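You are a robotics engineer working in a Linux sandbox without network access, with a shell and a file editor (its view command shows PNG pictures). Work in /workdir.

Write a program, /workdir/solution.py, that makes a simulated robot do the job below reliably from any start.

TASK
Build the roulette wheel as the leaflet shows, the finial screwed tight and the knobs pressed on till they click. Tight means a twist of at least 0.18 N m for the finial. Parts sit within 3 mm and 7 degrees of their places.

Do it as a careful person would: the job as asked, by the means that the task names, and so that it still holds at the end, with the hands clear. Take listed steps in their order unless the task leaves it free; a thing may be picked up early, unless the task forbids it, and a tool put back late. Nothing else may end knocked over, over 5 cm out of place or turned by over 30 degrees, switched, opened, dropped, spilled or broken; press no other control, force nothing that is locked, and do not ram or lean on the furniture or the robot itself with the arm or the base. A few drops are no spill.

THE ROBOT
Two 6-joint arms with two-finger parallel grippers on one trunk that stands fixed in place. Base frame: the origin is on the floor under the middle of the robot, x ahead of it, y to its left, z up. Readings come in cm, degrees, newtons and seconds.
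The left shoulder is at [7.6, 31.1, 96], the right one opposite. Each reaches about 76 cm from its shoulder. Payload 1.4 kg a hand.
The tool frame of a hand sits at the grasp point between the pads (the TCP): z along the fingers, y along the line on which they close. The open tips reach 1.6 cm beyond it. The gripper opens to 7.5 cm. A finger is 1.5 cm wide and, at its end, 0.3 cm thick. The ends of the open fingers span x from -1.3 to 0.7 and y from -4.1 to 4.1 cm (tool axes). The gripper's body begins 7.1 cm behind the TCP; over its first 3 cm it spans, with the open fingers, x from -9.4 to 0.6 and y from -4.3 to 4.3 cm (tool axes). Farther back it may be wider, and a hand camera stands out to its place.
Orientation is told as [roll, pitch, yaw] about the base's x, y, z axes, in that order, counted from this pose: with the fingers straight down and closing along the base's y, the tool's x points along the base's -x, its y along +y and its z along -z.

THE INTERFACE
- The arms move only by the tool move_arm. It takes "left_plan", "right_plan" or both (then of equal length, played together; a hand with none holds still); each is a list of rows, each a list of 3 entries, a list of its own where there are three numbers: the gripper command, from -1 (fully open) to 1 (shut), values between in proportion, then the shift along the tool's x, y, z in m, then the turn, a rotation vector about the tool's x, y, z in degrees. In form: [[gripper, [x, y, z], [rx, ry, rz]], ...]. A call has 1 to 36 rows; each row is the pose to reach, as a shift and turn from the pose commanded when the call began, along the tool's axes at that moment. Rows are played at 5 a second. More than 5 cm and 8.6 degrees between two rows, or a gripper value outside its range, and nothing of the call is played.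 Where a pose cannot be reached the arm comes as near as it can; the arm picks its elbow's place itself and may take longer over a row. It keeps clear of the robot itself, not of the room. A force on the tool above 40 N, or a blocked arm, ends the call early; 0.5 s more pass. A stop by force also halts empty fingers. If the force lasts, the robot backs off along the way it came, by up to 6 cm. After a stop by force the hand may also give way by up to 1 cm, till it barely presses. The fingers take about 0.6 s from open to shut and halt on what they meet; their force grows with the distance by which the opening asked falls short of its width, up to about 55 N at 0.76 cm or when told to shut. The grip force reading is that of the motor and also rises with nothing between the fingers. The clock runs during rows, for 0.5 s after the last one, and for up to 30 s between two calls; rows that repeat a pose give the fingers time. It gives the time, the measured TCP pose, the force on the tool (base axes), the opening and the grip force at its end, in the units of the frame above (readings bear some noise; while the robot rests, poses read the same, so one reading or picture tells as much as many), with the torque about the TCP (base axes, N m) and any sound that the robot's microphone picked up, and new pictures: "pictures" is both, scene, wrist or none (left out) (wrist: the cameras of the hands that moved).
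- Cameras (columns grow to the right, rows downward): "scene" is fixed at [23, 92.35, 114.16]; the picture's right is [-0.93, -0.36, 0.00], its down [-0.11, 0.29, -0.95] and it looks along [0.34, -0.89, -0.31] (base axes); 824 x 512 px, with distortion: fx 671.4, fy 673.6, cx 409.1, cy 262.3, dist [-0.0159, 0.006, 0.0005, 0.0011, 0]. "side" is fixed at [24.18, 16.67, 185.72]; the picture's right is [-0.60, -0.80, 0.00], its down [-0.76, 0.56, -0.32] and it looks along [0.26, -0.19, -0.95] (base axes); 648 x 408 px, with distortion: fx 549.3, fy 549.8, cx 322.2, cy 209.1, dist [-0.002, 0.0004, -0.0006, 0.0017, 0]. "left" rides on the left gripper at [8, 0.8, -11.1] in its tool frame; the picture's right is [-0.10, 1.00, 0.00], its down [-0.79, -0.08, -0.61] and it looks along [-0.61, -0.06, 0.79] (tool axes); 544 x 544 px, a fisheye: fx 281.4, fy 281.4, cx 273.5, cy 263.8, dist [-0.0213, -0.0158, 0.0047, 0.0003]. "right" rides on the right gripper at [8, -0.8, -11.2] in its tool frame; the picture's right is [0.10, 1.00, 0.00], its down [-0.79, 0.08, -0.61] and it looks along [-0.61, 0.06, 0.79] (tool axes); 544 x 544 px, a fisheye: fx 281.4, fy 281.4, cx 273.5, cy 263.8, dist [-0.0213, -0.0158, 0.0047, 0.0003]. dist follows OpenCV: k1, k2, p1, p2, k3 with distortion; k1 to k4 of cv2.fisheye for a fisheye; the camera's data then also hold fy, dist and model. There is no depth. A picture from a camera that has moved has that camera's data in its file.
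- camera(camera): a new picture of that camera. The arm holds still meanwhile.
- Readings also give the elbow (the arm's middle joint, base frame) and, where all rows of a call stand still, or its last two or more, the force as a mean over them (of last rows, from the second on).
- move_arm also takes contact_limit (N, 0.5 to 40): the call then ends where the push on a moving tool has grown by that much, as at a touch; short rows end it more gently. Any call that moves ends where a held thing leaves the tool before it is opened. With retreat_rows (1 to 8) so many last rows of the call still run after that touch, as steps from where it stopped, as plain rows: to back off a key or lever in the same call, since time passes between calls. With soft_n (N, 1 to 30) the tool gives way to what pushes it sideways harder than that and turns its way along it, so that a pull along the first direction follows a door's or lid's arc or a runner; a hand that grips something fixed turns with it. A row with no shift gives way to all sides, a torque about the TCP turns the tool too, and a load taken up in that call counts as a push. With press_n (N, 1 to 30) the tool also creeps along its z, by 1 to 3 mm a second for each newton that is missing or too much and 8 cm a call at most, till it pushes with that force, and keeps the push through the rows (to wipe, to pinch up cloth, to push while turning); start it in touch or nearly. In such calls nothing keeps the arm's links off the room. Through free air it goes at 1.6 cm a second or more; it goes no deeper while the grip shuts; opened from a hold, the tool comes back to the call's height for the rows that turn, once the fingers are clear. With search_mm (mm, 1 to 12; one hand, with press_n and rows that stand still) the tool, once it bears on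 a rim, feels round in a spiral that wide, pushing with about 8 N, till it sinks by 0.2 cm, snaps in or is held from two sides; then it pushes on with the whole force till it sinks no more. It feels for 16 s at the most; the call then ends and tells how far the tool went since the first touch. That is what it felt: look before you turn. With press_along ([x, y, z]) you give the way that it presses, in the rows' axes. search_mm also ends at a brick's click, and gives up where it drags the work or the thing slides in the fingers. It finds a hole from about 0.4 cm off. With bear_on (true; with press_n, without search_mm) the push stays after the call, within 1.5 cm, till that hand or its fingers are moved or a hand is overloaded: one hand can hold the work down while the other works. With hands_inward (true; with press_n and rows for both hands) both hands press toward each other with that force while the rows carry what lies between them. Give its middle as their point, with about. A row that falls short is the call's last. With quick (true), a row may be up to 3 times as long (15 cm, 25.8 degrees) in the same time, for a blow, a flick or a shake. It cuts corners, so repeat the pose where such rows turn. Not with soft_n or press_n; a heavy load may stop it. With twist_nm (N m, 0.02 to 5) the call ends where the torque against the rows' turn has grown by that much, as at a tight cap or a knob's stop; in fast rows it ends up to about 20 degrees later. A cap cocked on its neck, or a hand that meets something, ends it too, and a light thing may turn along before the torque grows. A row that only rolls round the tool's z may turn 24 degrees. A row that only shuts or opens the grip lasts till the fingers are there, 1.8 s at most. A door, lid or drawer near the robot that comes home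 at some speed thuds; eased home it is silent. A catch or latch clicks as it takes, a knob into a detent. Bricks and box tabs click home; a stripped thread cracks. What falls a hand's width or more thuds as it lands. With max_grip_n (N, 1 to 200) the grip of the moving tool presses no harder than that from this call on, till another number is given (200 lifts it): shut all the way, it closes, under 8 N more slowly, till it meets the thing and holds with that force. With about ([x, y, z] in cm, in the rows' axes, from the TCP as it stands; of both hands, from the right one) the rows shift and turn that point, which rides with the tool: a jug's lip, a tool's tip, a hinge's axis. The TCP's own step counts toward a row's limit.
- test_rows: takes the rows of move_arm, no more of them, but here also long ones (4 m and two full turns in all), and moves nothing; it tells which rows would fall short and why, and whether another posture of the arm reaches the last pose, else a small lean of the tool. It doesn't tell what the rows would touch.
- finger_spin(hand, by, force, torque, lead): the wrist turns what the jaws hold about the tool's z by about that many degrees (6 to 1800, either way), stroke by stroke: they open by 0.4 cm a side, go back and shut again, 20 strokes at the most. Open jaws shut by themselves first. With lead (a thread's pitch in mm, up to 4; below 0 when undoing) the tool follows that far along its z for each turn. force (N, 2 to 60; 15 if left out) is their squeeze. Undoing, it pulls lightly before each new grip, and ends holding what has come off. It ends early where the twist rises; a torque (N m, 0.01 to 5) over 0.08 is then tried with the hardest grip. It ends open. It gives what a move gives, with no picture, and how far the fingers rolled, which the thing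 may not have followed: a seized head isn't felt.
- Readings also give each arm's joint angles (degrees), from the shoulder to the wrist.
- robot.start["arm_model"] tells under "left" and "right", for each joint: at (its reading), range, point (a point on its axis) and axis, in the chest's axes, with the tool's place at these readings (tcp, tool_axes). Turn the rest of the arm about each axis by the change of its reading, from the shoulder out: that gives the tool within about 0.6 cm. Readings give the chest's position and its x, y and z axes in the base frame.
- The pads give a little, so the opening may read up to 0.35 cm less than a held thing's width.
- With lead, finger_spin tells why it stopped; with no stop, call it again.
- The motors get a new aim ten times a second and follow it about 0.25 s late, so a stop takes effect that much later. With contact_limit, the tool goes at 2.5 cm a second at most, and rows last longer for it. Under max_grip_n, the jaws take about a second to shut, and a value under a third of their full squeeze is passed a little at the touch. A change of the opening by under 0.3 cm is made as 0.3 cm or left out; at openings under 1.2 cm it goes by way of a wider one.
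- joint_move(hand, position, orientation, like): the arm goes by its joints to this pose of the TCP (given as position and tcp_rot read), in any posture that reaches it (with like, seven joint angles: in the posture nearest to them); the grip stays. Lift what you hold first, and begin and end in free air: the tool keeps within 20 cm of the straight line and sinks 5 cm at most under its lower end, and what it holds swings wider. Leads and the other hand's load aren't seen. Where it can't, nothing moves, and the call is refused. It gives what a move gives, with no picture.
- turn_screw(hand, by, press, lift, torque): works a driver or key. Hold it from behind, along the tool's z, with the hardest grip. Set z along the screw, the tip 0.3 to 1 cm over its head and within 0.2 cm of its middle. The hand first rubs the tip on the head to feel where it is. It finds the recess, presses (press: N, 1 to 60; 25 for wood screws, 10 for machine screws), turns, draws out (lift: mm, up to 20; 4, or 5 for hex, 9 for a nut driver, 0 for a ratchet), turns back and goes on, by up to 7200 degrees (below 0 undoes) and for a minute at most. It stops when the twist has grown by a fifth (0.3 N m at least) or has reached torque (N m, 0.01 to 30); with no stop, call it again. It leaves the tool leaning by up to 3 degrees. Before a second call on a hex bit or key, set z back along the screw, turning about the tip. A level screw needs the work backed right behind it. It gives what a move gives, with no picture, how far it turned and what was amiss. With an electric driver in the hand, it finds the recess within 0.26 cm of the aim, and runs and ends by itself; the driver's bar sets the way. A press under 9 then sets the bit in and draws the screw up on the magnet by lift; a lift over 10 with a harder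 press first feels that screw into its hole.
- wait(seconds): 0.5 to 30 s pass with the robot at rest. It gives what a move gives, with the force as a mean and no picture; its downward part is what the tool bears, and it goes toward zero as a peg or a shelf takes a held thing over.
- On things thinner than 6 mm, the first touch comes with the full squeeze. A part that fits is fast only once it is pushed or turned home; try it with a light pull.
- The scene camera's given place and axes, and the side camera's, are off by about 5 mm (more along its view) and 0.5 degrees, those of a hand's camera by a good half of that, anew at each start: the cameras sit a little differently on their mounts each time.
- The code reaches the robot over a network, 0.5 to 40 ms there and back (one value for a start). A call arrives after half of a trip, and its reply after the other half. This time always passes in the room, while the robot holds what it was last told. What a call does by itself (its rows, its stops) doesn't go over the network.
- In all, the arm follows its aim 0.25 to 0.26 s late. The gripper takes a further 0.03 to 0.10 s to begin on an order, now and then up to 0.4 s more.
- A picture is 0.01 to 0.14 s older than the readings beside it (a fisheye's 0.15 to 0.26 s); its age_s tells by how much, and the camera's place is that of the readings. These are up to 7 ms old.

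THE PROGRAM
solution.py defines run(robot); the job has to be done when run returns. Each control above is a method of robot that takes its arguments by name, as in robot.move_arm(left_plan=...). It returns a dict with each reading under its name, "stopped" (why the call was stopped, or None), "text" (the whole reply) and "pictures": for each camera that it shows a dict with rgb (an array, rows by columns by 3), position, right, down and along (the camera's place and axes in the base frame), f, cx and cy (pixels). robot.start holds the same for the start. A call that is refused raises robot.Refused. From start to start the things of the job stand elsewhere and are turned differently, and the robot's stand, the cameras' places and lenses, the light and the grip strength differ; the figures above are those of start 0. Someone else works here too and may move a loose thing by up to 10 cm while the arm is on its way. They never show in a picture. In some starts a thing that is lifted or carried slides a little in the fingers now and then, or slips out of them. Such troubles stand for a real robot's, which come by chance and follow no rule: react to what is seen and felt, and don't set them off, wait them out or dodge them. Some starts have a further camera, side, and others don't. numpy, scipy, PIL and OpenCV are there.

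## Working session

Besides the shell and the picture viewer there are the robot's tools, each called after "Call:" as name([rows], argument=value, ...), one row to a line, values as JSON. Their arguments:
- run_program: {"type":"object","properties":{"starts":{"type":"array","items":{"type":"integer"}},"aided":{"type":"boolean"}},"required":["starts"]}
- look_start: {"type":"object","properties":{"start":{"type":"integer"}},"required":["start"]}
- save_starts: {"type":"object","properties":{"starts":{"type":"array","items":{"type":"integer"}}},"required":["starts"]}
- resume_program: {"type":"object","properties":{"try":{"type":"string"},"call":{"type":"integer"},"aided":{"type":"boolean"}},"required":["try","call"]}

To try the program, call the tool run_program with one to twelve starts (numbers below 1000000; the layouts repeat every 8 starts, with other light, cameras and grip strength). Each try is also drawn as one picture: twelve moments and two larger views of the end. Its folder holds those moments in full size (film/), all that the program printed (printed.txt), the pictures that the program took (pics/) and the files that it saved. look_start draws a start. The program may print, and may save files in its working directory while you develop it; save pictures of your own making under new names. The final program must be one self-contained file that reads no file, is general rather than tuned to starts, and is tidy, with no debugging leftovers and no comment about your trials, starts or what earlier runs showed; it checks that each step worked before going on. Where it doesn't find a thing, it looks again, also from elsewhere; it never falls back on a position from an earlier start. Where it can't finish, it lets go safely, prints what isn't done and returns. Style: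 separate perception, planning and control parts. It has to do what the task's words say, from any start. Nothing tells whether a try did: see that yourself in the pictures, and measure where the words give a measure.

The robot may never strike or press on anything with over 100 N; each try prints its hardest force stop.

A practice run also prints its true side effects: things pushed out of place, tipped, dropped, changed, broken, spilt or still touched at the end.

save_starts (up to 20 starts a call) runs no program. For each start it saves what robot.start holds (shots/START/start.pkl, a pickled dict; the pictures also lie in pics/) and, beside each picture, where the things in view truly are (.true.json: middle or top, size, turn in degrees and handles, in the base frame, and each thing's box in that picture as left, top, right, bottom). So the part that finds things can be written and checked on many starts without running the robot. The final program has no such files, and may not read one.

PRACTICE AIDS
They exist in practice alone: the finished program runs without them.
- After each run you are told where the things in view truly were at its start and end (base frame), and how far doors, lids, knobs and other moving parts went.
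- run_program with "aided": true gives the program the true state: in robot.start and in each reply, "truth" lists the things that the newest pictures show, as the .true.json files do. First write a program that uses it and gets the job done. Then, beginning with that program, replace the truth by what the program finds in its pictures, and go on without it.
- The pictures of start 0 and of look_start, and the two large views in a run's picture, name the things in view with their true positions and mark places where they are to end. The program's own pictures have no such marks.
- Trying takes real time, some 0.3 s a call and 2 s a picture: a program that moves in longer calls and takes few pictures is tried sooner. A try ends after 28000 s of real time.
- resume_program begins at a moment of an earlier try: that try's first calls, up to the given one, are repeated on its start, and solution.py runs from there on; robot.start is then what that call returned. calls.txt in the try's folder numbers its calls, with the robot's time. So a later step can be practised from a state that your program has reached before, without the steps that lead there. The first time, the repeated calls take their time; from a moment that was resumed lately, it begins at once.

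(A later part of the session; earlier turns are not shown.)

```bash
cd /workdir; cat src/00_head* src/37_table* src/39_world* src/40_strays*
```

```text
"""Builds the roulette wheel with two arms, guided by the hand cameras.

Lengths are in cm and angles in radians; a pose is a 4 x 4 matrix in the base frame.
The file has five parts: geometry, models, perception, planning and control.
"""
import itertools
import math
from contextlib import suppress
from dataclasses import dataclass, field
from functools import cached_property, lru_cache

import cv2
import numpy as np
from scipy.optimize import linear_sum_assignment
from scipy.spatial import ConvexHull
from scipy.spatial.transform import Rotation

DEG = math.pi / 180
SIDES = ("left", "right")
AHEAD, UP = np.array([1.0, 0.0, 0.0]), np.array([0.0, 0.0, 1.0])


class Trouble(Exception):
    """A step cannot be done as things stand."""
# ---- what lies on the table ----------------------------------------------------------

def cloth_round(views, bowl):
    """The table top, as it looks round the bowl."""
    ring = carry(bowl, np.vstack([ring_edge(radius, 0, 1)[:, :3] for radius in (17, 19, 21)]))
    hues = np.vstack([sample(view.hues(), view.project(ring)[None])[0][view.shows(ring, [(BOWL, bowl, 1.0)]), :2]
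                      for view in views])
    some = hues[::1 + len(hues) // 600]
    near = np.linalg.norm(hues[:, None] - some, axis=2) < 0.08
    return Cloth(hues[near[:, near.sum(axis=0).argmax()]].mean(axis=0), bowl[2, 3])


def silhouette(view, shape, pose):
    """The mask of a shape in a view, and the pixel of the mask's corner."""
    lumps = [view.project(carry(pose, lump)) for lump in shape.lumps]
    corner = np.floor(np.min([lump.min(axis=0) for lump in lumps], axis=0)).astype(int)
    size = np.ceil(np.max([lump.max(axis=0) for lump in lumps], axis=0)).astype(int) - corner + 1

    def hull(pixels):
        points = cv2.convexHull(np.round((pixels - corner + 0.25) * 32).astype(np.int32))
        return cv2.fillConvexPoly(np.zeros(size[::-1] * 2, np.uint8), points, 1, shift=4)

    mask = np.max([hull(lump) for lump in lumps], axis=0)
    if shape.bore:
        mask -= np.min([mask] + [hull(view.project(carry(pose, end))) for end in shape.bore], axis=0)
    return cv2.resize(mask.astype(np.float32), size, interpolation=cv2.INTER_AREA), corner


def covers(view, shapes, point, table, blockers):
    """Lays the silhouettes of upright shapes, with some play, on what should be bare table and is not.

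    Gives for each the area in cm2 that this explains, less the table it would hide, and its share of the silhouette.
    """
    scale = view.focal[0] / length(view.eye - point)
    reach, half = round(0.8 * scale), round(6 * scale)
    origin = np.round(view.project(point)).astype(int) - half
    pixels = origin + np.dstack(np.meshgrid(*[np.arange(2 * half + 1)] * 2))
    ground = view.on_level(pixels[::2, ::2], table.height)
    plain = table.carries(ground, 0.7)
    plain[plain] = view.shows(ground[plain], blockers)
    plain = np.kron(plain, np.ones((2, 2), np.float32))[:-1, :-1]
    layers = plain * (2 * sample(view.oddness, pixels, cv2.INTER_NEAREST) - 1), plain
    found = []
    for shape in shapes:
        mask, corner = silhouette(view, shape, upright(point))
        size = np.add(mask.shape[::-1], 2 * reach)
        gains, areas = (cv2.matchTemplate(cv2.getRectSubPix(layer, size, corner - origin - reach + (size - 1) / 2),
                                          mask, cv2.TM_CCORR) for layer in layers)
        found.append((gains.max() / scale ** 2, gains.max() / max(areas.flat[gains.argmax()], 0.6 * mask.sum())))
    return found


class TableMap:
    """The table from above, as most views agree on it."""

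    PACE, CORNER, SIZE = 0.25, np.array([14.0, -84.0]), (304, 672)

    def __init__(self, views, height, wheel):
        self.height = height
        self.points = self.place(np.dstack(np.meshgrid(*map(np.arange, self.SIZE))))
        total, odd = sum(self._votes(view, as_blockers(wheel, 0.5)) for view in views)
        self.seen = total > 0
        self.odd = np.where(self.seen, np.clip(3 * odd / (total + 1e-12) - 1.3, 0, 1), 0.5)
        self.bare = self.odd < 0.4
        wide = cv2.morphologyEx(self.bare.astype(np.uint8), cv2.MORPH_OPEN, disc(2.5 / self.PACE))
        bowl = self.under(BOWL, wheel[0].pose, 2)
        _, labels = cv2.connectedComponents(cv2.medianBlur((self.bare | bowl).astype(np.uint8), 3))
        wide[labels != labels[bowl].max()] = 0
        if wide.sum() * self.PACE ** 2 < 300:
            raise Trouble("the table is nowhere to be seen")
        top = cv2.fillConvexPoly(np.zeros_like(wide), cv2.convexHull(cv2.findNonZero(wide)), 1)
        self.top, self.inland = top > 0, cv2.distanceTransform(top, cv2.DIST_L2, 3) * self.PACE

    def place(self, cells):
        level = self.CORNER + self.PACE * np.asarray(cells)
        return np.concatenate([level, np.full_like(level[..., :1], self.height)], axis=-1)

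    def _votes(self, view, blockers):
        """How much a view counts for each cell, the more the steeper it looks, and how much of that says not bare."""
        points = self.points + 0.5 * UP
        coarse = points[2::4, 2::4]
        far = np.linalg.norm(coarse - view.eye, axis=2)
        seen = far < 68
        seen[seen] = view.shows(coarse[seen], blockers)
        weights = cv2.resize(seen * ((view.eye[2] - self.height) / far) ** 4, self.SIZE, interpolation=cv2.INTER_NEAREST)
        return np.array([weights, weights * sample(view.oddness, view.project(points), cv2.INTER_LINEAR)])

    def under(self, shape, pose, margin):
        """The cells below a shape."""
        mask = np.zeros(self.SIZE[::-1], np.uint8)
        for lump in shape.lumps:
            cells = (carry(pose, lump)[:, :2] - self.CORNER) / self.PACE
            cv2.fillConvexPoly(mask, cv2.convexHull(np.round(cells).astype(np.int32)), 1)
        return cv2.dilate(mask, disc(margin / self.PACE)) > 0

    def best_fit(self, shape, yaws, taken):
        """Where the footprint of a large shape fits best; gives the pose and how well, up to 1."""
        signs = np.where(taken, 0, 2 * self.odd - 1).astype(np.float32)
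        middle, half = self.points[100, 100], round((shape.extent + 3) / self.PACE)
        best = (None, -np.inf)
        for yaw in yaws:
            inner, edge, outer = (self.under(shape, upright(middle, yaw), margin)[100 - half:101 + half, 100 - half:101 + half]
                                  for margin in (0, 0.5, 1.75))
            kernel = inner / inner.sum() - (outer & ~edge) / (outer & ~edge).sum()
            fit = np.where(self.top, cv2.filter2D(signs, -1, kernel.astype(np.float32)) / 2, -1)
            at = np.unravel_index(fit.argmax(), fit.shape)
            if fit[at] > best[1]:
                best = (upright(self.points[at], yaw), float(fit[at]))
        return best

    def spots(self, taken):
        """The middles of small patches that have bare table round them, the most marked first."""
        known = self.seen & ~taken
        marked = cv2.GaussianBlur(np.where(known, self.odd, 0).astype(np.float32), (0, 0), 0.6 / self.PACE)
        ring = disc(3.5 / self.PACE) - np.pad(disc(2.5 / self.PACE), round(1 / self.PACE))
        bare, total = (cv2.filter2D(cells.astype(np.float32), -1, ring) for cells in (known & self.bare, known))
        peaks = (marked >= cv2.dilate(marked, disc(1.3 / self.PACE))) & (marked > 0.3) & (bare > 0.55 * total + 10)
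        peaks &= (cv2.dilate(self.top.astype(np.uint8), disc(1 / self.PACE)) > 0) & (self.points[..., 0] > 15.4)
        return self.points[peaks][np.argsort(-marked[peaks])]

    def screens(self, taken, centre):
        """Large things other than the parts, such as the leaflet, as tall shapes that lean away from a centre."""
        odd = cv2.morphologyEx((self.top & ~self.bare & ~taken).astype(np.uint8), cv2.MORPH_OPEN, disc(3 / self.PACE))
        count, labels = cv2.connectedComponents(odd)
        found = []
        for label in range(1, count):
            if (self.seen & (labels == label)).sum() * self.PACE ** 2 > 40:
                foot = self.place(cv2.convexHull(cv2.findNonZero((labels == label).astype(np.uint8)))[:, 0])
                middle = foot.mean(axis=0)
                lean = 7 * direction(heading(middle - centre)) + 26 * UP
                found.append(Thing(Kind("screen", Shape([Convex(np.vstack([foot, foot + lean]) - middle)])), frame(middle)))
        return found

    def carries(self, points, margin=0.0):
        """Which points lie over the table top, and some way from its edge."""
        cells = np.round((points[..., :2] - self.CORNER) / self.PACE).astype(int)
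        inside = np.clip(cells, 0, np.subtract(self.SIZE, 1))
        return (self.inland[inside[..., 1], inside[..., 0]] > margin) & (cells == inside).all(axis=-1)


def disc(radius):
    return cv2.getStructuringElement(cv2.MORPH_ELLIPSE, (2 * round(radius) + 1,) * 2)


def as_blockers(things, margin=0.2):
    return [(thing.kind.shape, thing.pose, margin) for thing in things]


def best_views(views, point, blockers, count):
    """The nearest views that show all round a point."""
    round_about = point + np.array([[1.5, 0, 0], [-1.5, 0, 0], [0, 1.5, 0], [0, -1.5, 0], [0, 0, 3]])
    clear = [view for view in views if view.shows(round_about, blockers).sum() >= 4]
    return sorted(clear, key=lambda view: length(view.eye - point))[:count]


def placed(kind, pose, views, blockers):
    """A thing near an upright pose, placed as the views that show it best agree."""
    doubt = spread(0.5, 0.15, 0.3 * DEG, 3 * DEG)
    matches = [locate(view, kind.shape, pose, doubt, blockers) for view in best_views(views, pose[:3, 3], blockers, 4)]
    steps = [step_between(pose, match.pose) for match in matches if match.score > 0.7]
    step = np.median(steps, axis=0) if steps else np.zeros(6)
    return Thing(kind, upright(pose[:3, 3] + step[:3] * (1, 1, 0), yaw_of(pose) + step[5]))


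def find_things(table, views, wheel, wanted):
    """What stands on the mapped table besides the wheel: the tray, the wanted kinds of parts, and screens."""
    found = []

    def taken():
        return np.any([table.under(thing.kind.shape, thing.pose, 0.8) for thing in wheel[:1] + found], axis=0)

    for kind, yaws in ((A_ROTOR, [0]), (A_TRAY, range(0, 180, 6)), (A_CROSS, range(0, 90, 6))):
        if kind in wanted or kind is A_TRAY:
            pose, fit = table.best_fit(kind.shape, np.multiply(yaws, DEG), taken())
            note("large", kind.name, fit, pose[:2, 3])
            if fit > 0.62:
                found.append(placed(kind, pose, views, as_blockers(wheel + found)))
    found += table.screens(taken(), wheel[0].point)
    blockers, small = as_blockers(wheel + found), [kind for kind in wanted if kind in SMALL_KINDS]
    shapes, spots, fits, sure = [kind.shape for kind in SMALL_KINDS] + [OVERSIZE], [], [], []
    for spot in table.spots(taken()):
        best = best_views(views, spot, blockers, 4)
        if best and all(length(spot - other) > 2.2 for other in spots):
            gains, shares = np.mean([covers(view, shapes, spot, table, blockers) for view in best], axis=0).T
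            note("spot", spot[:2], len(best), gains, shares)
            if shares[gains.argmax()] > 0.35 and shares[-1] < 0.45:
                spots.append(spot)
                sure.append(len(best) > 1)
                fits.append([max(gains[k], 0) / gains.max() + 0.5 * shares[k] + 0.25 * min(len(best), 3)
                             for k in map(SMALL_KINDS.index, small)])
    named = dict(zip(*linear_sum_assignment(np.reshape(fits, (len(spots), len(small))), maximize=True)))
    return found + [placed(small[named[k]], upright(spot), views, blockers) if k in named
                    else Thing(A_STRANGER, upright(spot)) for k, spot in enumerate(spots) if k in named or sure[k]]
# ---- what is known, and keeping track of it ------------------------------------------

class Missing(Trouble):
    """A thing is not where it was believed to be."""

    def __init__(self, thing, how="is not where it was"):
        super().__init__(f"the {thing.kind.name} {how}")
        self.thing = thing


class World:
    """The table and the things on it. The wheel is the bowl with all that has been fitted to it."""

    def __init__(self):
        self.height, self.table = -np.inf, None
        self.bowl, self.things = None, []
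        self.finial_tight = False
        self.failed_poses = []

    @property
    def wheel(self):
        return [thing for thing in self.things if thing.root is self.bowl]

    def fitted(self, kind):
        return [thing for thing in self.wheel if thing.kind is kind]

    def loose(self, kind):
        return [thing for thing in self.things if thing.kind is kind and thing.root is not self.bowl]

    def still_to_fit(self):
        return [kind for kind in LEAFLET_ORDER for _ in range(len(kind.seats) - len(self.fitted(kind)))]

    def is_filled(self, kind, seat):
        return any(apart(seat, thing.place) < 1 for thing in self.fitted(kind))

    def open_seats(self, kind):
        return [Thing(kind, seat, self.fitted(kind.base)[0]) for seat in kind.seats if not self.is_filled(kind, seat)]

    def empty_holes(self):
        """The holes of the tray that have no deflector."""
        return [Thing(A_DEFLECTOR, hole, tray) for tray in self.loose(A_TRAY) for hole in TRAY_HOLES
                if all(part.on is not tray or apart(part.place, hole) > 1 for part in self.loose(A_DEFLECTOR))]

    def homes(self, kind):
        return self.open_seats(kind) + (self.empty_holes() if kind is A_DEFLECTOR else [])

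    def filled(self, kind):
        """The numbers of the seats that have got a part of a kind."""
        return tuple(k for k, seat in enumerate(kind.seats) if self.is_filled(kind, seat))

    def blockers(self, thing):
        """The shapes that may hide a thing."""
        near = [other for other in self.things if other is not thing
                and length(other.point - thing.point) < other.kind.shape.extent + thing.kind.shape.extent + 8]
        if thing is self.bowl:
            near = [other for other in near if other.kind is not A_DEFLECTOR]
        return [(other.kind.shape, other.pose, -0.05 if other is thing.on else 0.03) for other in near]

    def take_stock(self, shots):
        """Maps the table anew and lists what stands on it beside the wheel."""
        if len(shots) < 3:
            raise Trouble("the table cannot be looked over")
        wheel, wanted, views = self.wheel, self.still_to_fit(), [shot.view() for shot in shots]
        self.table = TableMap(views, self.height, wheel)
        found = find_things(self.table, views, wheel, wanted)
        trays = [thing for thing in found if thing.kind is A_TRAY]
        holes = [part.place for part in self.loose(A_DEFLECTOR) if part.on] if self.loose(A_TRAY) else TRAY_HOLES
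        for old, new in zip(self.loose(A_TRAY), trays):
            new.place = upright(new.point, yaw_of(old.pose) + wrapped(yaw_of(new.pose) - yaw_of(old.pose), math.pi))
        self.things = wheel + found + [Thing(A_DEFLECTOR, hole, tray) for tray in trays for hole in holes
                                       if A_DEFLECTOR in wanted]
        note("stock", [(thing.kind.name[:3], *thing.point[:2].round(1).tolist()) for thing in found])


class Tracker:
    """The pose of a thing, made surer by every view in which it is found."""

    DRIFT = spread(0.03, 0.03, 0.1 * DEG, 0.1 * DEG)

    def __init__(self, world, thing, doubt, pose=None):
        self.world, self.thing, self.doubt = world, thing, doubt
        self.pose = thing.pose if pose is None else pose
        self.sightings = 0

    def match(self, view, blockers, yaws):
        if self.thing is self.world.bowl:
            return fit_bowl(view, self.world.filled(A_DEFLECTOR), self.pose, self.doubt, blockers)
        return locate(view, self.thing.kind.shape, self.pose, self.doubt, blockers, yaws)

    def update(self, view, yaws=(0.0,), quiet=False):
        """Gives False if the thing should show in the view and does not; a faint match only bears out earlier ones."""
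        blockers, self.doubt = self.world.blockers(self.thing), self.doubt + self.DRIFT
        if Outline(view, self.thing.kind.shape, self.pose, blockers).share < 0.15:
            note("hidden", self.thing.kind.name, quiet=quiet)
            return True
        match = self.match(view, blockers, yaws)
        note("see", self.thing.kind.name, match.score, match.share, step_between(self.pose, match.pose) / np.repeat([1, DEG], 3), quiet=quiet)
        if match.score < 0.7:
            faint = match.score > 0.52 or match.share < 0.3 or behind_plate(view.eye, self.pose[:3, 3])
            return faint and self.sightings > 0
        self.pose, self.doubt = match.pose, np.linalg.inv(np.linalg.inv(self.doubt) + match.information)
        self.sightings += 1
        return True


@dataclass
class Grip:
    """A part in a hand, gripped across some width. taken is its place in the hand at first, pose as last seen."""
    kind: Kind
    width: float
    taken: np.ndarray
    pose: np.ndarray
    home: Thing
    setbacks: int = 0

    def update(self, view):
        """Looks for the part between the fingers, where it may have slid; gives False if it is not to be seen there."""
        expected, axes, shape = view.hand @ self.taken, view.hand[:3, :3], self.kind.shape
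        if Outline(view, shape, expected).share < 0.15:
            return True
        firm = locate(view, shape, expected, spread_in(axes, [0.1, 0.1, 0.1, 1 * DEG, 2 * DEG, 1 * DEG]))
        note("held", firm.score, firm.share, step_between(self.taken, inverse(view.hand) @ firm.pose) / np.repeat([1, DEG], 3))
        doubt = spread_in(axes, [0.25, 0.05, 0.25, 1 * DEG, 5 * DEG, 1 * DEG]) + spread(0, 0.3, 0, 0)
        starts = [nudged(expected, np.r_[0, 0, 0, turn * DEG * axes[:, 1]]) for turn in (0, -10, 10)]
        slid = [locate(view, shape, start, doubt) for start in starts if firm.score < 0.8]
        match = max([firm] + [match for match, odds in zip(slid, (0.12, 0.16, 0.16)) if match.score > firm.score + odds],
                    key=lambda match: match.score)
        if match.score < 0.6:
            return False
        self.pose = inverse(view.hand) @ match.pose
        if match is not firm or length(match.pose[:3, 3] - expected[:3, 3]) > 0.2:
            note("SLID", match.score, match.share, step_between(self.taken, self.pose) / np.repeat([1, DEG], 3))
            self.taken = self.pose
        return True
# ---- parts that have gone astray -------------------------------------------------------

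class Ground:
    """The surfaces round a point on which a part may have come to lie: table, bowl, rotor and tray."""

    PACE, REACH = 0.25, 17.0

    def __init__(self, world, centre):
        self.world, steps = world, np.arange(-self.REACH, self.REACH, self.PACE)
        self.points = np.dstack([*np.meshgrid(centre[0] + steps, centre[1] + steps),
                                 np.full((len(steps),) * 2, world.height)])
        self.supports = [thing for thing in world.things if thing.kind in (A_BOWL, A_ROTOR, A_TRAY)]
        self.owners = np.full(self.points.shape[:2], -1)
        for (number, thing), level in itertools.product(enumerate(self.supports), np.arange(0.05, 6, 0.1)):
            inside = thing.kind.shape.distance(localise(thing.pose, self.points) * (1, 1, 0) + level * UP) <= 0
            inside &= thing.point[2] + level > self.points[..., 2]
            self.points[inside, 2], self.owners[inside] = thing.point[2] + level + 0.05, number

    def _layer(self, view):
        """From 0 to 1, how unlike its surface each point looks in a view; NaN where it does not show."""
        known = [thing for thing in self.world.things if thing.kind is not A_STRANGER]
        blockers = [(thing.kind.shape, thing.pose, 0.1 if thing in self.supports else 0.35) for thing in known]
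        seen = view.shows(self.points.reshape(-1, 3) + 0.25 * UP, blockers).reshape(self.owners.shape)
        pixels = view.project(self.points)
        odd, hues = (sample(image, pixels, cv2.INTER_LINEAR) for image in (view.oddness, view.hues()))
        for number, thing in enumerate(self.supports):
            own = seen & (self.owners == number)
            radii = np.linalg.norm((self.points[own] - thing.point)[:, :2], axis=1) * (thing.kind is not A_TRAY)
            odd[own] = unlike_the_rest(hues[own], self.points[own], radii)
        return np.where(seen & ((self.owners >= 0) | self.world.table.carries(self.points)), odd, np.nan)

    def spots(self, views):
        """The points at which the views agree that something unknown lies, the most marked first."""
        layers = np.array([self._layer(view) for view in views]).reshape(-1, *self.owners.shape)
        self.odd = odd = np.nansum(layers, axis=0) / (np.isfinite(layers).sum(axis=0) + 0.7)
        marked = cv2.GaussianBlur(odd, (0, 0), 0.5 / self.PACE) - cv2.GaussianBlur(odd, (0, 0), 3 / self.PACE)
        peaks = (marked >= cv2.dilate(marked, disc(2 / self.PACE))) & (marked > 0.15)
        note("marks", np.c_[self.points[peaks], marked[peaks]][np.argsort(-marked[peaks])][:5].round(2).tolist())
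        return self.points[peaks][np.argsort(-marked[peaks])]


def unlike_the_rest(hues, points, radii):
    """From 0 to 1, how rare the hue of each point of a round surface is elsewhere at about its radius."""
    far, rings = np.zeros(len(hues)), np.round(radii * 2) / 2
    for ring in np.unique(rings):
        own, pool = rings == ring, np.flatnonzero(np.abs(radii - ring) < 0.6)
        pool = pool[::1 + len(pool) // 300]
        misfits = np.square((hues[own, None] - hues[pool]) / (0.1, 0.1, 0.35)).sum(axis=2)
        misfits[np.linalg.norm(points[own, None] - points[pool], axis=2) < 2.5] = np.inf
        far[own] = np.nan_to_num(np.sort(misfits, axis=1)[:, len(pool) // 30], posinf=0)
    return far ** 2 / (1 + far ** 2)


def fit_in_views(world, views, thing, doubt):
    """Fits a thing to several views at once; gives its pose and how well the views bear that out."""
    tracker = Tracker(world, thing, doubt)
    for view in views * 2:
        tracker.update(view, quiet=True)
    matches = [locate(view, thing.kind.shape, tracker.pose, spread(0.15, 0.1, DEG, DEG), world.blockers(thing))
               for view in views]
    shares = [match.share + 1e-6 for match in matches]
    return tracker.pose, np.average([match.score for match in matches], weights=shares) * min(1, 2.5 * max(shares))


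def is_at_home(world, views, home):
    """Whether some views show a part sitting in a seat or in a hole of the tray."""
    pose, score = fit_in_views(world, views, home, spread(0.3, 0.2, 3 * DEG, 3 * DEG))
    step = step_between(home.pose, pose)
    note("home", home.kind.name, score, step / np.repeat([1, DEG], 3))
    play = 1.8 if home.kind is A_FINIAL else 1.0
    return score > 0.72 and length(step[:2]) < 0.6 and abs(step[2]) < 0.4 * play and tilt_of(pose) < 7 * DEG * play


def fit_stray(world, views, kind, spot):
    """A part of a kind, standing or lying near a spot as best explains some views; None if it is not there."""
    doubt, fits = spread(0.5, 0.2, 6 * DEG, 8 * DEG), []
    blockers = world.blockers(Thing(kind, frame(spot)))
    for axes in (np.eye(3), *kind.falls):
        poses = [kind.resting(spot, rot_z(yaw * DEG) @ axes) for yaw in range(0, 360, 15)]
        poses.sort(key=lambda pose: -sum(search(view, kind.shape, pose, doubt, blockers).score for view in views))
        fits += [fit_in_views(world, views, Thing(kind, pose), doubt) for pose in poses[:4]]
    pose, score = max(fits, key=lambda fit: fit[1])
    note("stray", kind.name, spot, pose[:3, 3], pose[:3, 2], np.array([fit[1] for fit in fits]))
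    if score < 0.7:
        return None
    return Thing(kind, pose if tilt_of(pose) > 7 * DEG else upright(pose[:3, 3], yaw_of(pose)))
```

```bash
cd /workdir; cat src/20_models*
```

```text
# ======================================================================================
# Models of the parts and of the robot. A part's origin is the middle of its underside.
# ======================================================================================

SLOT_RADIUS, SLOT_HEIGHT = 11.0, 3.93
SLOTS = [upright(SLOT_RADIUS * direction(k * 45 * DEG) + SLOT_HEIGHT * UP, (45 * k + 90 * (1 - k % 2)) * DEG)
         for k in range(8)]
DEFLECTOR_SEATS = tuple(raised(slot, -0.93) for slot in SLOTS)
PINS = [4.55 * direction(k * 90 * DEG) for k in range(4)]
KNOB_SEATS = tuple(upright(pin + 0.5 * UP) for pin in PINS)


def rectangle_edges(place, half_length, half_width, spacing, step=ANY_STEP):
    corners = carry(place, np.array([[1, 1, 0], [-1, 1, 0], [-1, -1, 0], [1, -1, 0]]) * (half_length, half_width, 0))
    return [line_edge(a, b, spacing, step) for a, b in zip(corners, np.roll(corners, -1, axis=0))]


def bowl_rings(spacing):
    return [ring_edge(9.37, 3.58, spacing, (1, 0, 0.5)), ring_edge(12.66, 4.03, spacing, (-1, 0, -1)),
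            ring_edge(14.18, 5.71, 2 * spacing, (1, 0, 1)), ring_edge(14.71, 5.71, 2 * spacing, (-1, 0, -1))]


def bowl_slots(spacing):
    return [edge for slot in SLOTS for edge in
            rectangle_edges(raised(slot, 0.04), 0.6, 0.3, min(spacing, 0.2), (1, 0, 0))
            + rectangle_edges(raised(slot, 0.04), 0.95, 0.61, min(spacing, 0.3))]


BOWL_BODY = Lathe([(0, 0), (15.15, 0), (15.15, 5.3), (14.8, 5.65), (14.0, 5.65), (12.7, 3.98), (9.4, 3.54),
                   (9.4, 1.1), (0.6, 1.1), (0.6, 4.0), (0.4, 4.3), (0, 4.3)])
BOWL = Shape([BOWL_BODY], bowl_rings)

DEFLECTOR = Shape([
    Convex([(x, y, z) for z in (0.89, 1.57) for x, y in
            ((1.3, 0), (0.45, 0.6), (-0.45, 0.6), (-1.3, 0), (-0.45, -0.6), (0.45, -0.6))]
           + [(0.4, 0, 1.95), (-0.4, 0, 1.95)],
           [(6, 7), (7, 8), (8, 9), (9, 10), (10, 11), (11, 6), (12, 13), (12, 6), (12, 7), (12, 11),
            (13, 8), (13, 9), (13, 10)]),
    box((-0.55, 0.55), (-0.25, 0.25), (0, 0.9))])

BEARING = Shape([Lathe([(0.64, 0), (1.6, 0), (1.6, 1.0), (0.64, 1.0)], rings=(1, 2, 3), flanks=(1,))],
                lambda spacing: [ring_edge(1.35, 1.01, spacing, (0, 0, 1)), ring_edge(0.94, 1.01, spacing, (0, 0, -1))])

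ROTOR = Shape([Lathe([(0, 0), (9.05, 0), (9.05, 1.3), (5.48, 1.52), (1.53, 2.58), (1.53, 4.37), (0.35, 4.37),
                      (0.35, 9.15), (0.39, 9.15), (0.39, 9.97), (0.28, 10.1), (0, 10.1)],
                     rings=(2, 4, 5, 10), flanks=(4, 6, 8))],
              lambda spacing: [ring_edge(5.48, 1.53, spacing, (-1, 0, -1))])

TURRET = Shape([Lathe([(0.42, 0), (1.6, 0), (1.6, 0.35), (1.18, 0.66), (0.96, 2.8), (1.2, 3.0), (1.2, 3.4), (0.42, 3.4)],
                      rings=(1, 2, 3, 6, 7), flanks=(3, 5))])

CROSS = Shape([Lathe([(0.51, 0), (1.2, 0), (1.2, 1.17), (0.51, 1.17)], rings=(1, 2, 3), flanks=(1,))]
              + [(solid, upright(pin, heading(pin))) for pin in PINS for solid in (
                  box((-3.4, -0.55), (-0.265, 0.265), (0.03, 0.49), [(1, 5), (3, 7), (0, 4), (2, 6)]),
                  Lathe([(0, 0), (0.565, 0), (0.565, 0.5), (0.21, 0.5), (0.21, 1.33), (0, 1.33)],
                        rings=(1, 2, 4), flanks=(3,)))])

FINIAL = Shape([Lathe([(0, 0), (1.3, 0), (1.3, 1.36), (0.3, 2.15), (0.57, 2.76), (0.18, 3.4), (0, 3.4)],
                      rings=(1, 2, 5), flanks=(1, 2, 4), limbs=(4,))])

KNOB = Shape([Lathe([(0, 0), (0.745, 0), (0.75, 1.11), (0.665, 1.5), (0.36, 1.8), (0, 1.8)],
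                    rings=(1,), flanks=(1, 2, 3), limbs=(2, 3, 4))])

TRAY_HOLES = [upright((x, y, 1.0)) for x in (-6.9, -2.3, 2.3, 6.9) for y in (-2.5, 2.5)]
TRAY = Shape([box((-8.8, 8.8), (-4.2, 4.2), (0, 1.59), [(1, 3), (3, 7), (7, 5), (5, 1), (0, 2), (2, 6), (6, 4), (4, 0)])])
OVERSIZE = Shape([Lathe([(0, 0), (2.6, 0), (2.6, 3.4), (0, 3.4)])])


@lru_cache(maxsize=32)
def bowl_shapes(filled):
    """The bowl with deflectors in the numbered slots: without its rings, and with them."""
    solids = [BOWL_BODY] + [(DEFLECTOR.solids[0][0], DEFLECTOR_SEATS[slot]) for slot in filled]
    return Shape(solids, bowl_slots), Shape(solids, lambda spacing: bowl_rings(spacing) + bowl_slots(spacing))


@lru_cache(maxsize=8)
def cross_with_knobs(pins):
    return Shape(CROSS.solids + [(KNOB.solids[0][0], KNOB_SEATS[pin]) for pin in pins])


@dataclass(eq=False)
class Kind:
    """A kind of part, how it is gripped, and where it belongs.

    It is gripped across width, with the finger tips at tip_height over its origin; the opening then
    reads gap. Its seats count from a part of the kind base, and it first meets that part entry above them.
    Its weight is in N. Once fallen, it lies turned by one of its falls and is gripped at the height waist.
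    """
    name: str
    shape: Shape
    width: float = 0.0
    gap: float = 0.0
    tip_height: float = 0.0
    base: "Kind" = None
    seats: tuple = ()
    entry: float = 0.0
    weight: float = 0.0
    falls: tuple = ()
    waist: float = 0.0

    @property
    def opening(self):
        return self.width + 1.4

    @property
    def height(self):
        return self.shape.corners[:, 2].max()

    def resting(self, point, axes):
        """Its pose when, turned to some axes, it rests on a level surface with its waist over a point."""
        return frame(point - axes[:, 2] * (self.waist, self.waist, 0) - (self.shape.corners @ axes[2]).min() * UP, axes)


def on_axis(height):
    return (upright(height * UP),)


def rolled(*angles):
    return tuple(rot_x(angle * DEG) for angle in angles)


A_BOWL, A_TRAY, A_STRANGER = Kind("bowl", BOWL), Kind("tray", TRAY), Kind("stranger", TURRET)
A_DEFLECTOR = Kind("deflector", DEFLECTOR, 1.2, 1.07, 1.07, A_BOWL, DEFLECTOR_SEATS, 0.93, 0.1,
                   (*rolled(90, 148, 69), rot_y(50 * DEG)), 1.23)
A_BEARING = Kind("bearing", BEARING, 3.2, 2.87, 0.2, A_BOWL, on_axis(1.0), 3.3, 0.4, rolled(90), 0.9)
A_ROTOR = Kind("rotor", ROTOR, 0.7, 0.7, 6.3, A_BOWL, on_axis(2.0), 2.3, 4.35)
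A_TURRET = Kind("turret", TURRET, 2.4, 2.06, 1.2, A_ROTOR, on_axis(4.4), 5.7, 0.9, rolled(98, 180), 3.0)
A_CROSS = Kind("cross", CROSS, 2.4, 2.15, 0.25, A_ROTOR, on_axis(7.8), 2.3, 0.7)
A_FINIAL = Kind("finial", FINIAL, 2.6, 2.45, 0.3, A_ROTOR, on_axis(9.7), 0.4, 0.55, rolled(90), 0.9)
A_KNOB = Kind("knob", KNOB, 1.5, 1.39, 0.3, A_CROSS, KNOB_SEATS, 0.83, 0.1, rolled(90), 0.85)
LEAFLET_ORDER = (A_DEFLECTOR, A_BEARING, A_ROTOR, A_TURRET, A_CROSS, A_FINIAL, A_KNOB)
SMALL_KINDS = (A_BEARING, A_TURRET, A_FINIAL, A_KNOB)

FINIAL_TIGHT, THREAD_PITCH = 9.0, 0.125
ROTOR_PIVOT, ROTOR_PLAY = 1.6, 4.4 * DEG


@dataclass(eq=False)
class Thing:
    """A thing, or a seat for one. Its place counts from the thing that it is on, if any."""
    kind: Kind
    place: np.ndarray
    on: "Thing" = None

    @property
    def pose(self):
        return self.place if self.on is None else self.on.pose @ self.place

    @property
    def point(self):
        return self.pose[:3, 3]

    @property
    def root(self):
        return self if self.on is None else self.on.root

    @property
    def fallen(self):
        return tilt_of(self.place) > 3 * DEG

    @property
    def underside(self):
        return carry(self.pose, self.kind.shape.corners)[:, 2].min()

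    def found_at(self, pose):
        """Takes over a measured pose; what the thing is on shifts with it."""
        if self.fallen:
            self.place = pose
        else:
            self.root.place = shifted(self.root.place, pose[:3, 3] - self.point)
            self.place = swung(self.place, self.place[:3, 3], yaw_of(pose) - yaw_of(self.pose))


# ---- the hand, in the tool's axes ------------------------------------------------------

OPEN, FINGER_FRONT, FINGER_TIP = 7.5, 0.55, 1.65
FINGER_BACK = [(0.334, 1.37), (0.555, 0.17), (0.73, -0.93), (1.027, -1.73), (1.53, -2.93), (2.19, -4.53)]


def finger_slant(z):
    return -0.58 - 0.89 * (FINGER_TIP - z)


def finger_piece(side, sections):
    return Convex([(x, side * y, z) for z, thickness in sections
                   for x in (FINGER_FRONT, finger_slant(z)) for y in (0.03, 0.03 + thickness)])


FINGER_PIECES = [(side, finger_piece(side, sections)) for side in (-1, 1)
                 for sections in ([(FINGER_TIP, 0.3), (-0.8, 0.735)], [(-0.8, 0.735), (-6.5, 3.0)])]


def fingers(gap):
    return Shape([(piece, frame((0, side * gap / 2, 0))) for side, piece in FINGER_PIECES])


class FingerLines:
    """The outline of the open fingers as their own camera sees it."""

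    def __init__(self, gap):
        self.gap = gap

    def edges(self, eye, spacing):
        found = []
        for side in (-1, 1):
            back = [(FINGER_FRONT + 0.02, y, z) for y, z in FINGER_BACK]
            lines = [(a, b, spacing) for a, b in zip(back, back[1:])]
            lines += [((-1.24, 0.06, 1.27), (-3.36, 0.06, -1.83), spacing),
                      ((FINGER_FRONT, 0.06, 0.9), (FINGER_FRONT, 0.06, -4.1), spacing),
                      ((FINGER_FRONT, 0.08, FINGER_TIP), (FINGER_FRONT, 0.28, FINGER_TIP), 0.05)]
            for *ends, pace in lines:
                found.append(line_edge(*(np.add(ends, (0, self.gap / 2, 0)) * (1, side, 1)), pace))
        return np.vstack(found)


@lru_cache(maxsize=64)
def hand_balls(gap):
    """Balls (x, y, z, radius) that cover the hand, its camera and the camera's bracket."""
    balls = [(x, side * (gap / 2 + y), z, 0.03 + 0.06 * (FINGER_TIP - z))
             for thickness, z in [(0.3, FINGER_TIP), (0.43, 0.9), *FINGER_BACK[1:], (2.15, -6.5)]
             for x in np.linspace(finger_slant(z), FINGER_FRONT, 3 if z > -2 else 5)
             for y in ((0.1, thickness) if z > -1 else (thickness,)) for side in (-1, 1)]
    balls += [(x, y, -8.6, 2.0) for x in (-8.2, -5.6, -3.0, -0.6) for y in (-3.0, 0, 3.0)]
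    balls += [(8, y, -11.1, 1.9) for y in (-0.8, 0.8)]
    return np.array(balls + [(5, 0, -13, 2), (1.5, 0, -14, 2), (-4.4, 0, -12, 3.6), (-4.4, 0, -16.6, 4.2)])


# ---- the arm ---------------------------------------------------------------------------

UPPER_ARM, FOREARM, WRIST_LINK = 26.4, np.array([24.5, 0.0, 6.0]), 7.4
SHOULDER_OUT, HAND_OFFSET = 2.0, np.array([4.4, 0.0, 16.63])
FLANGE_TO_TOOL = np.array([[0.0, 0, 1], [0, 1, 0], [-1, 0, 0]])
HAND_DOWN = np.diag([-1.0, 1, -1])
JOINT_LOW = np.array([-140, -40, -70, -86, -86, -116]) * DEG
JOINT_HIGH = np.array([140, 116, 83, 86, 86, 116]) * DEG
STIFFNESS, MOST_GIVE = np.array([80, 80, 80, 10, 10, 10.0]), 8.0
PLATE = Shape([box((-8, 16), (-42, 42), (79, 85.2))])
PLATE_IN_SIGHT = (Shape([box((-8, 15.8), (-42, 42), (80, 86.3))]), np.eye(4), 0.45)
PLATE_AT_WORST = box((-8, 17.8), (-42, 42), (84, 87))


def hand_axes(yaw, lean=0.0):
    """Fingers down and closing across the yaw, their tips leaning out along it."""
    return rot_z(yaw) @ rot_y(-lean) @ HAND_DOWN


def hand_yaw(pose):
    return heading(pose[:3, 1]) - math.pi / 2


def hand_lean(pose):
    return math.atan2(pose[:3, 2] @ direction(hand_yaw(pose)), -pose[2, 2])


def plate_gap(reading):
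    """How far the robot takes a hand to be from its shoulder plate; it reckons with open fingers."""
    balls = hand_balls(OPEN)
    return (PLATE.distance(carry(reading, balls[:, :3])) - balls[:, 3]).min() if reading[0, 3] < 34 else np.inf


def behind_plate(eye, point):
    """Whether the shoulder plate, whose place is not well known, may hide a point."""
    return PLATE_AT_WORST.cuts(point[None], eye, 0.3)[0]


def arm_points(base, joints):
    """The shoulder, elbow, pitch joint and wrist, and the tool's axes."""
    swing = rot_z(joints[0])
    shoulder = base + swing[:, 0] * SHOULDER_OUT
    elbow = shoulder + swing @ rot_y(joints[1])[:, 2] * UPPER_ARM
    pitch = elbow + swing @ rot_y(joints[1] + joints[2]) @ FOREARM
    axes = swing @ rot_y(joints[1] + joints[2] + joints[3])
    wrist = pitch + axes[:, 0] * WRIST_LINK
    return shoulder, elbow, pitch, wrist, axes @ rot_z(joints[4]) @ rot_x(joints[5]) @ FLANGE_TO_TOOL


def tool_pose(base, joints):
    *_, wrist, axes = arm_points(base, joints)
    return frame(wrist + axes @ HAND_OFFSET, axes)


def joints_for(base, pose, stretch=False):
    """The joint angles, elbow up, that put the tool at a pose; if it is too far, None or the stretched arm."""
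    wrist = pose[:3, 3] - pose[:3, :3] @ HAND_OFFSET - base
    swing = heading(wrist)
    axes = rot_z(-swing) @ pose[:3, :3] @ FLANGE_TO_TOOL.T
    pitch = math.atan2(-axes[2, 0], axes[0, 0])
    out = math.hypot(wrist[0], wrist[1]) - SHOULDER_OUT - WRIST_LINK * math.cos(pitch)
    up = wrist[2] + WRIST_LINK * math.sin(pitch)
    forearm = math.hypot(FOREARM[0], FOREARM[2])
    cosine = (out ** 2 + up ** 2 - UPPER_ARM ** 2 - forearm ** 2) / (2 * UPPER_ARM * forearm)
    if abs(cosine) > 1 and not stretch:
        return None
    bend = math.acos(min(1.0, max(-1.0, cosine)))
    shoulder = math.atan2(out, up) - math.atan2(forearm * math.sin(bend), UPPER_ARM + forearm * cosine)
    elbow = bend - math.atan2(FOREARM[0], FOREARM[2])
    return np.array([swing, shoulder, elbow, pitch - shoulder - elbow,
                     math.asin(min(1.0, max(-1.0, axes[1, 0]))), math.atan2(-axes[1, 2], axes[1, 1])])


def upper_arm_balls(base, joints):
    return np.c_[np.linspace(*arm_points(base, joints)[:2], 7), [6.2] * 7]


def arm_balls(base, joints):
    """Balls that cover the forearm and the wrist with its motor."""
    _, elbow, pitch, wrist, _ = arm_points(base, joints)
    outward = (rot_z(joints[0]) @ rot_y(joints[1:4].sum()))[:, 2]
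    centres = [*np.linspace(elbow, pitch, 6), wrist + 3.5 * outward, wrist + 7 * outward]
    return np.c_[centres, [4.5] * 6 + [4, 4]]
```

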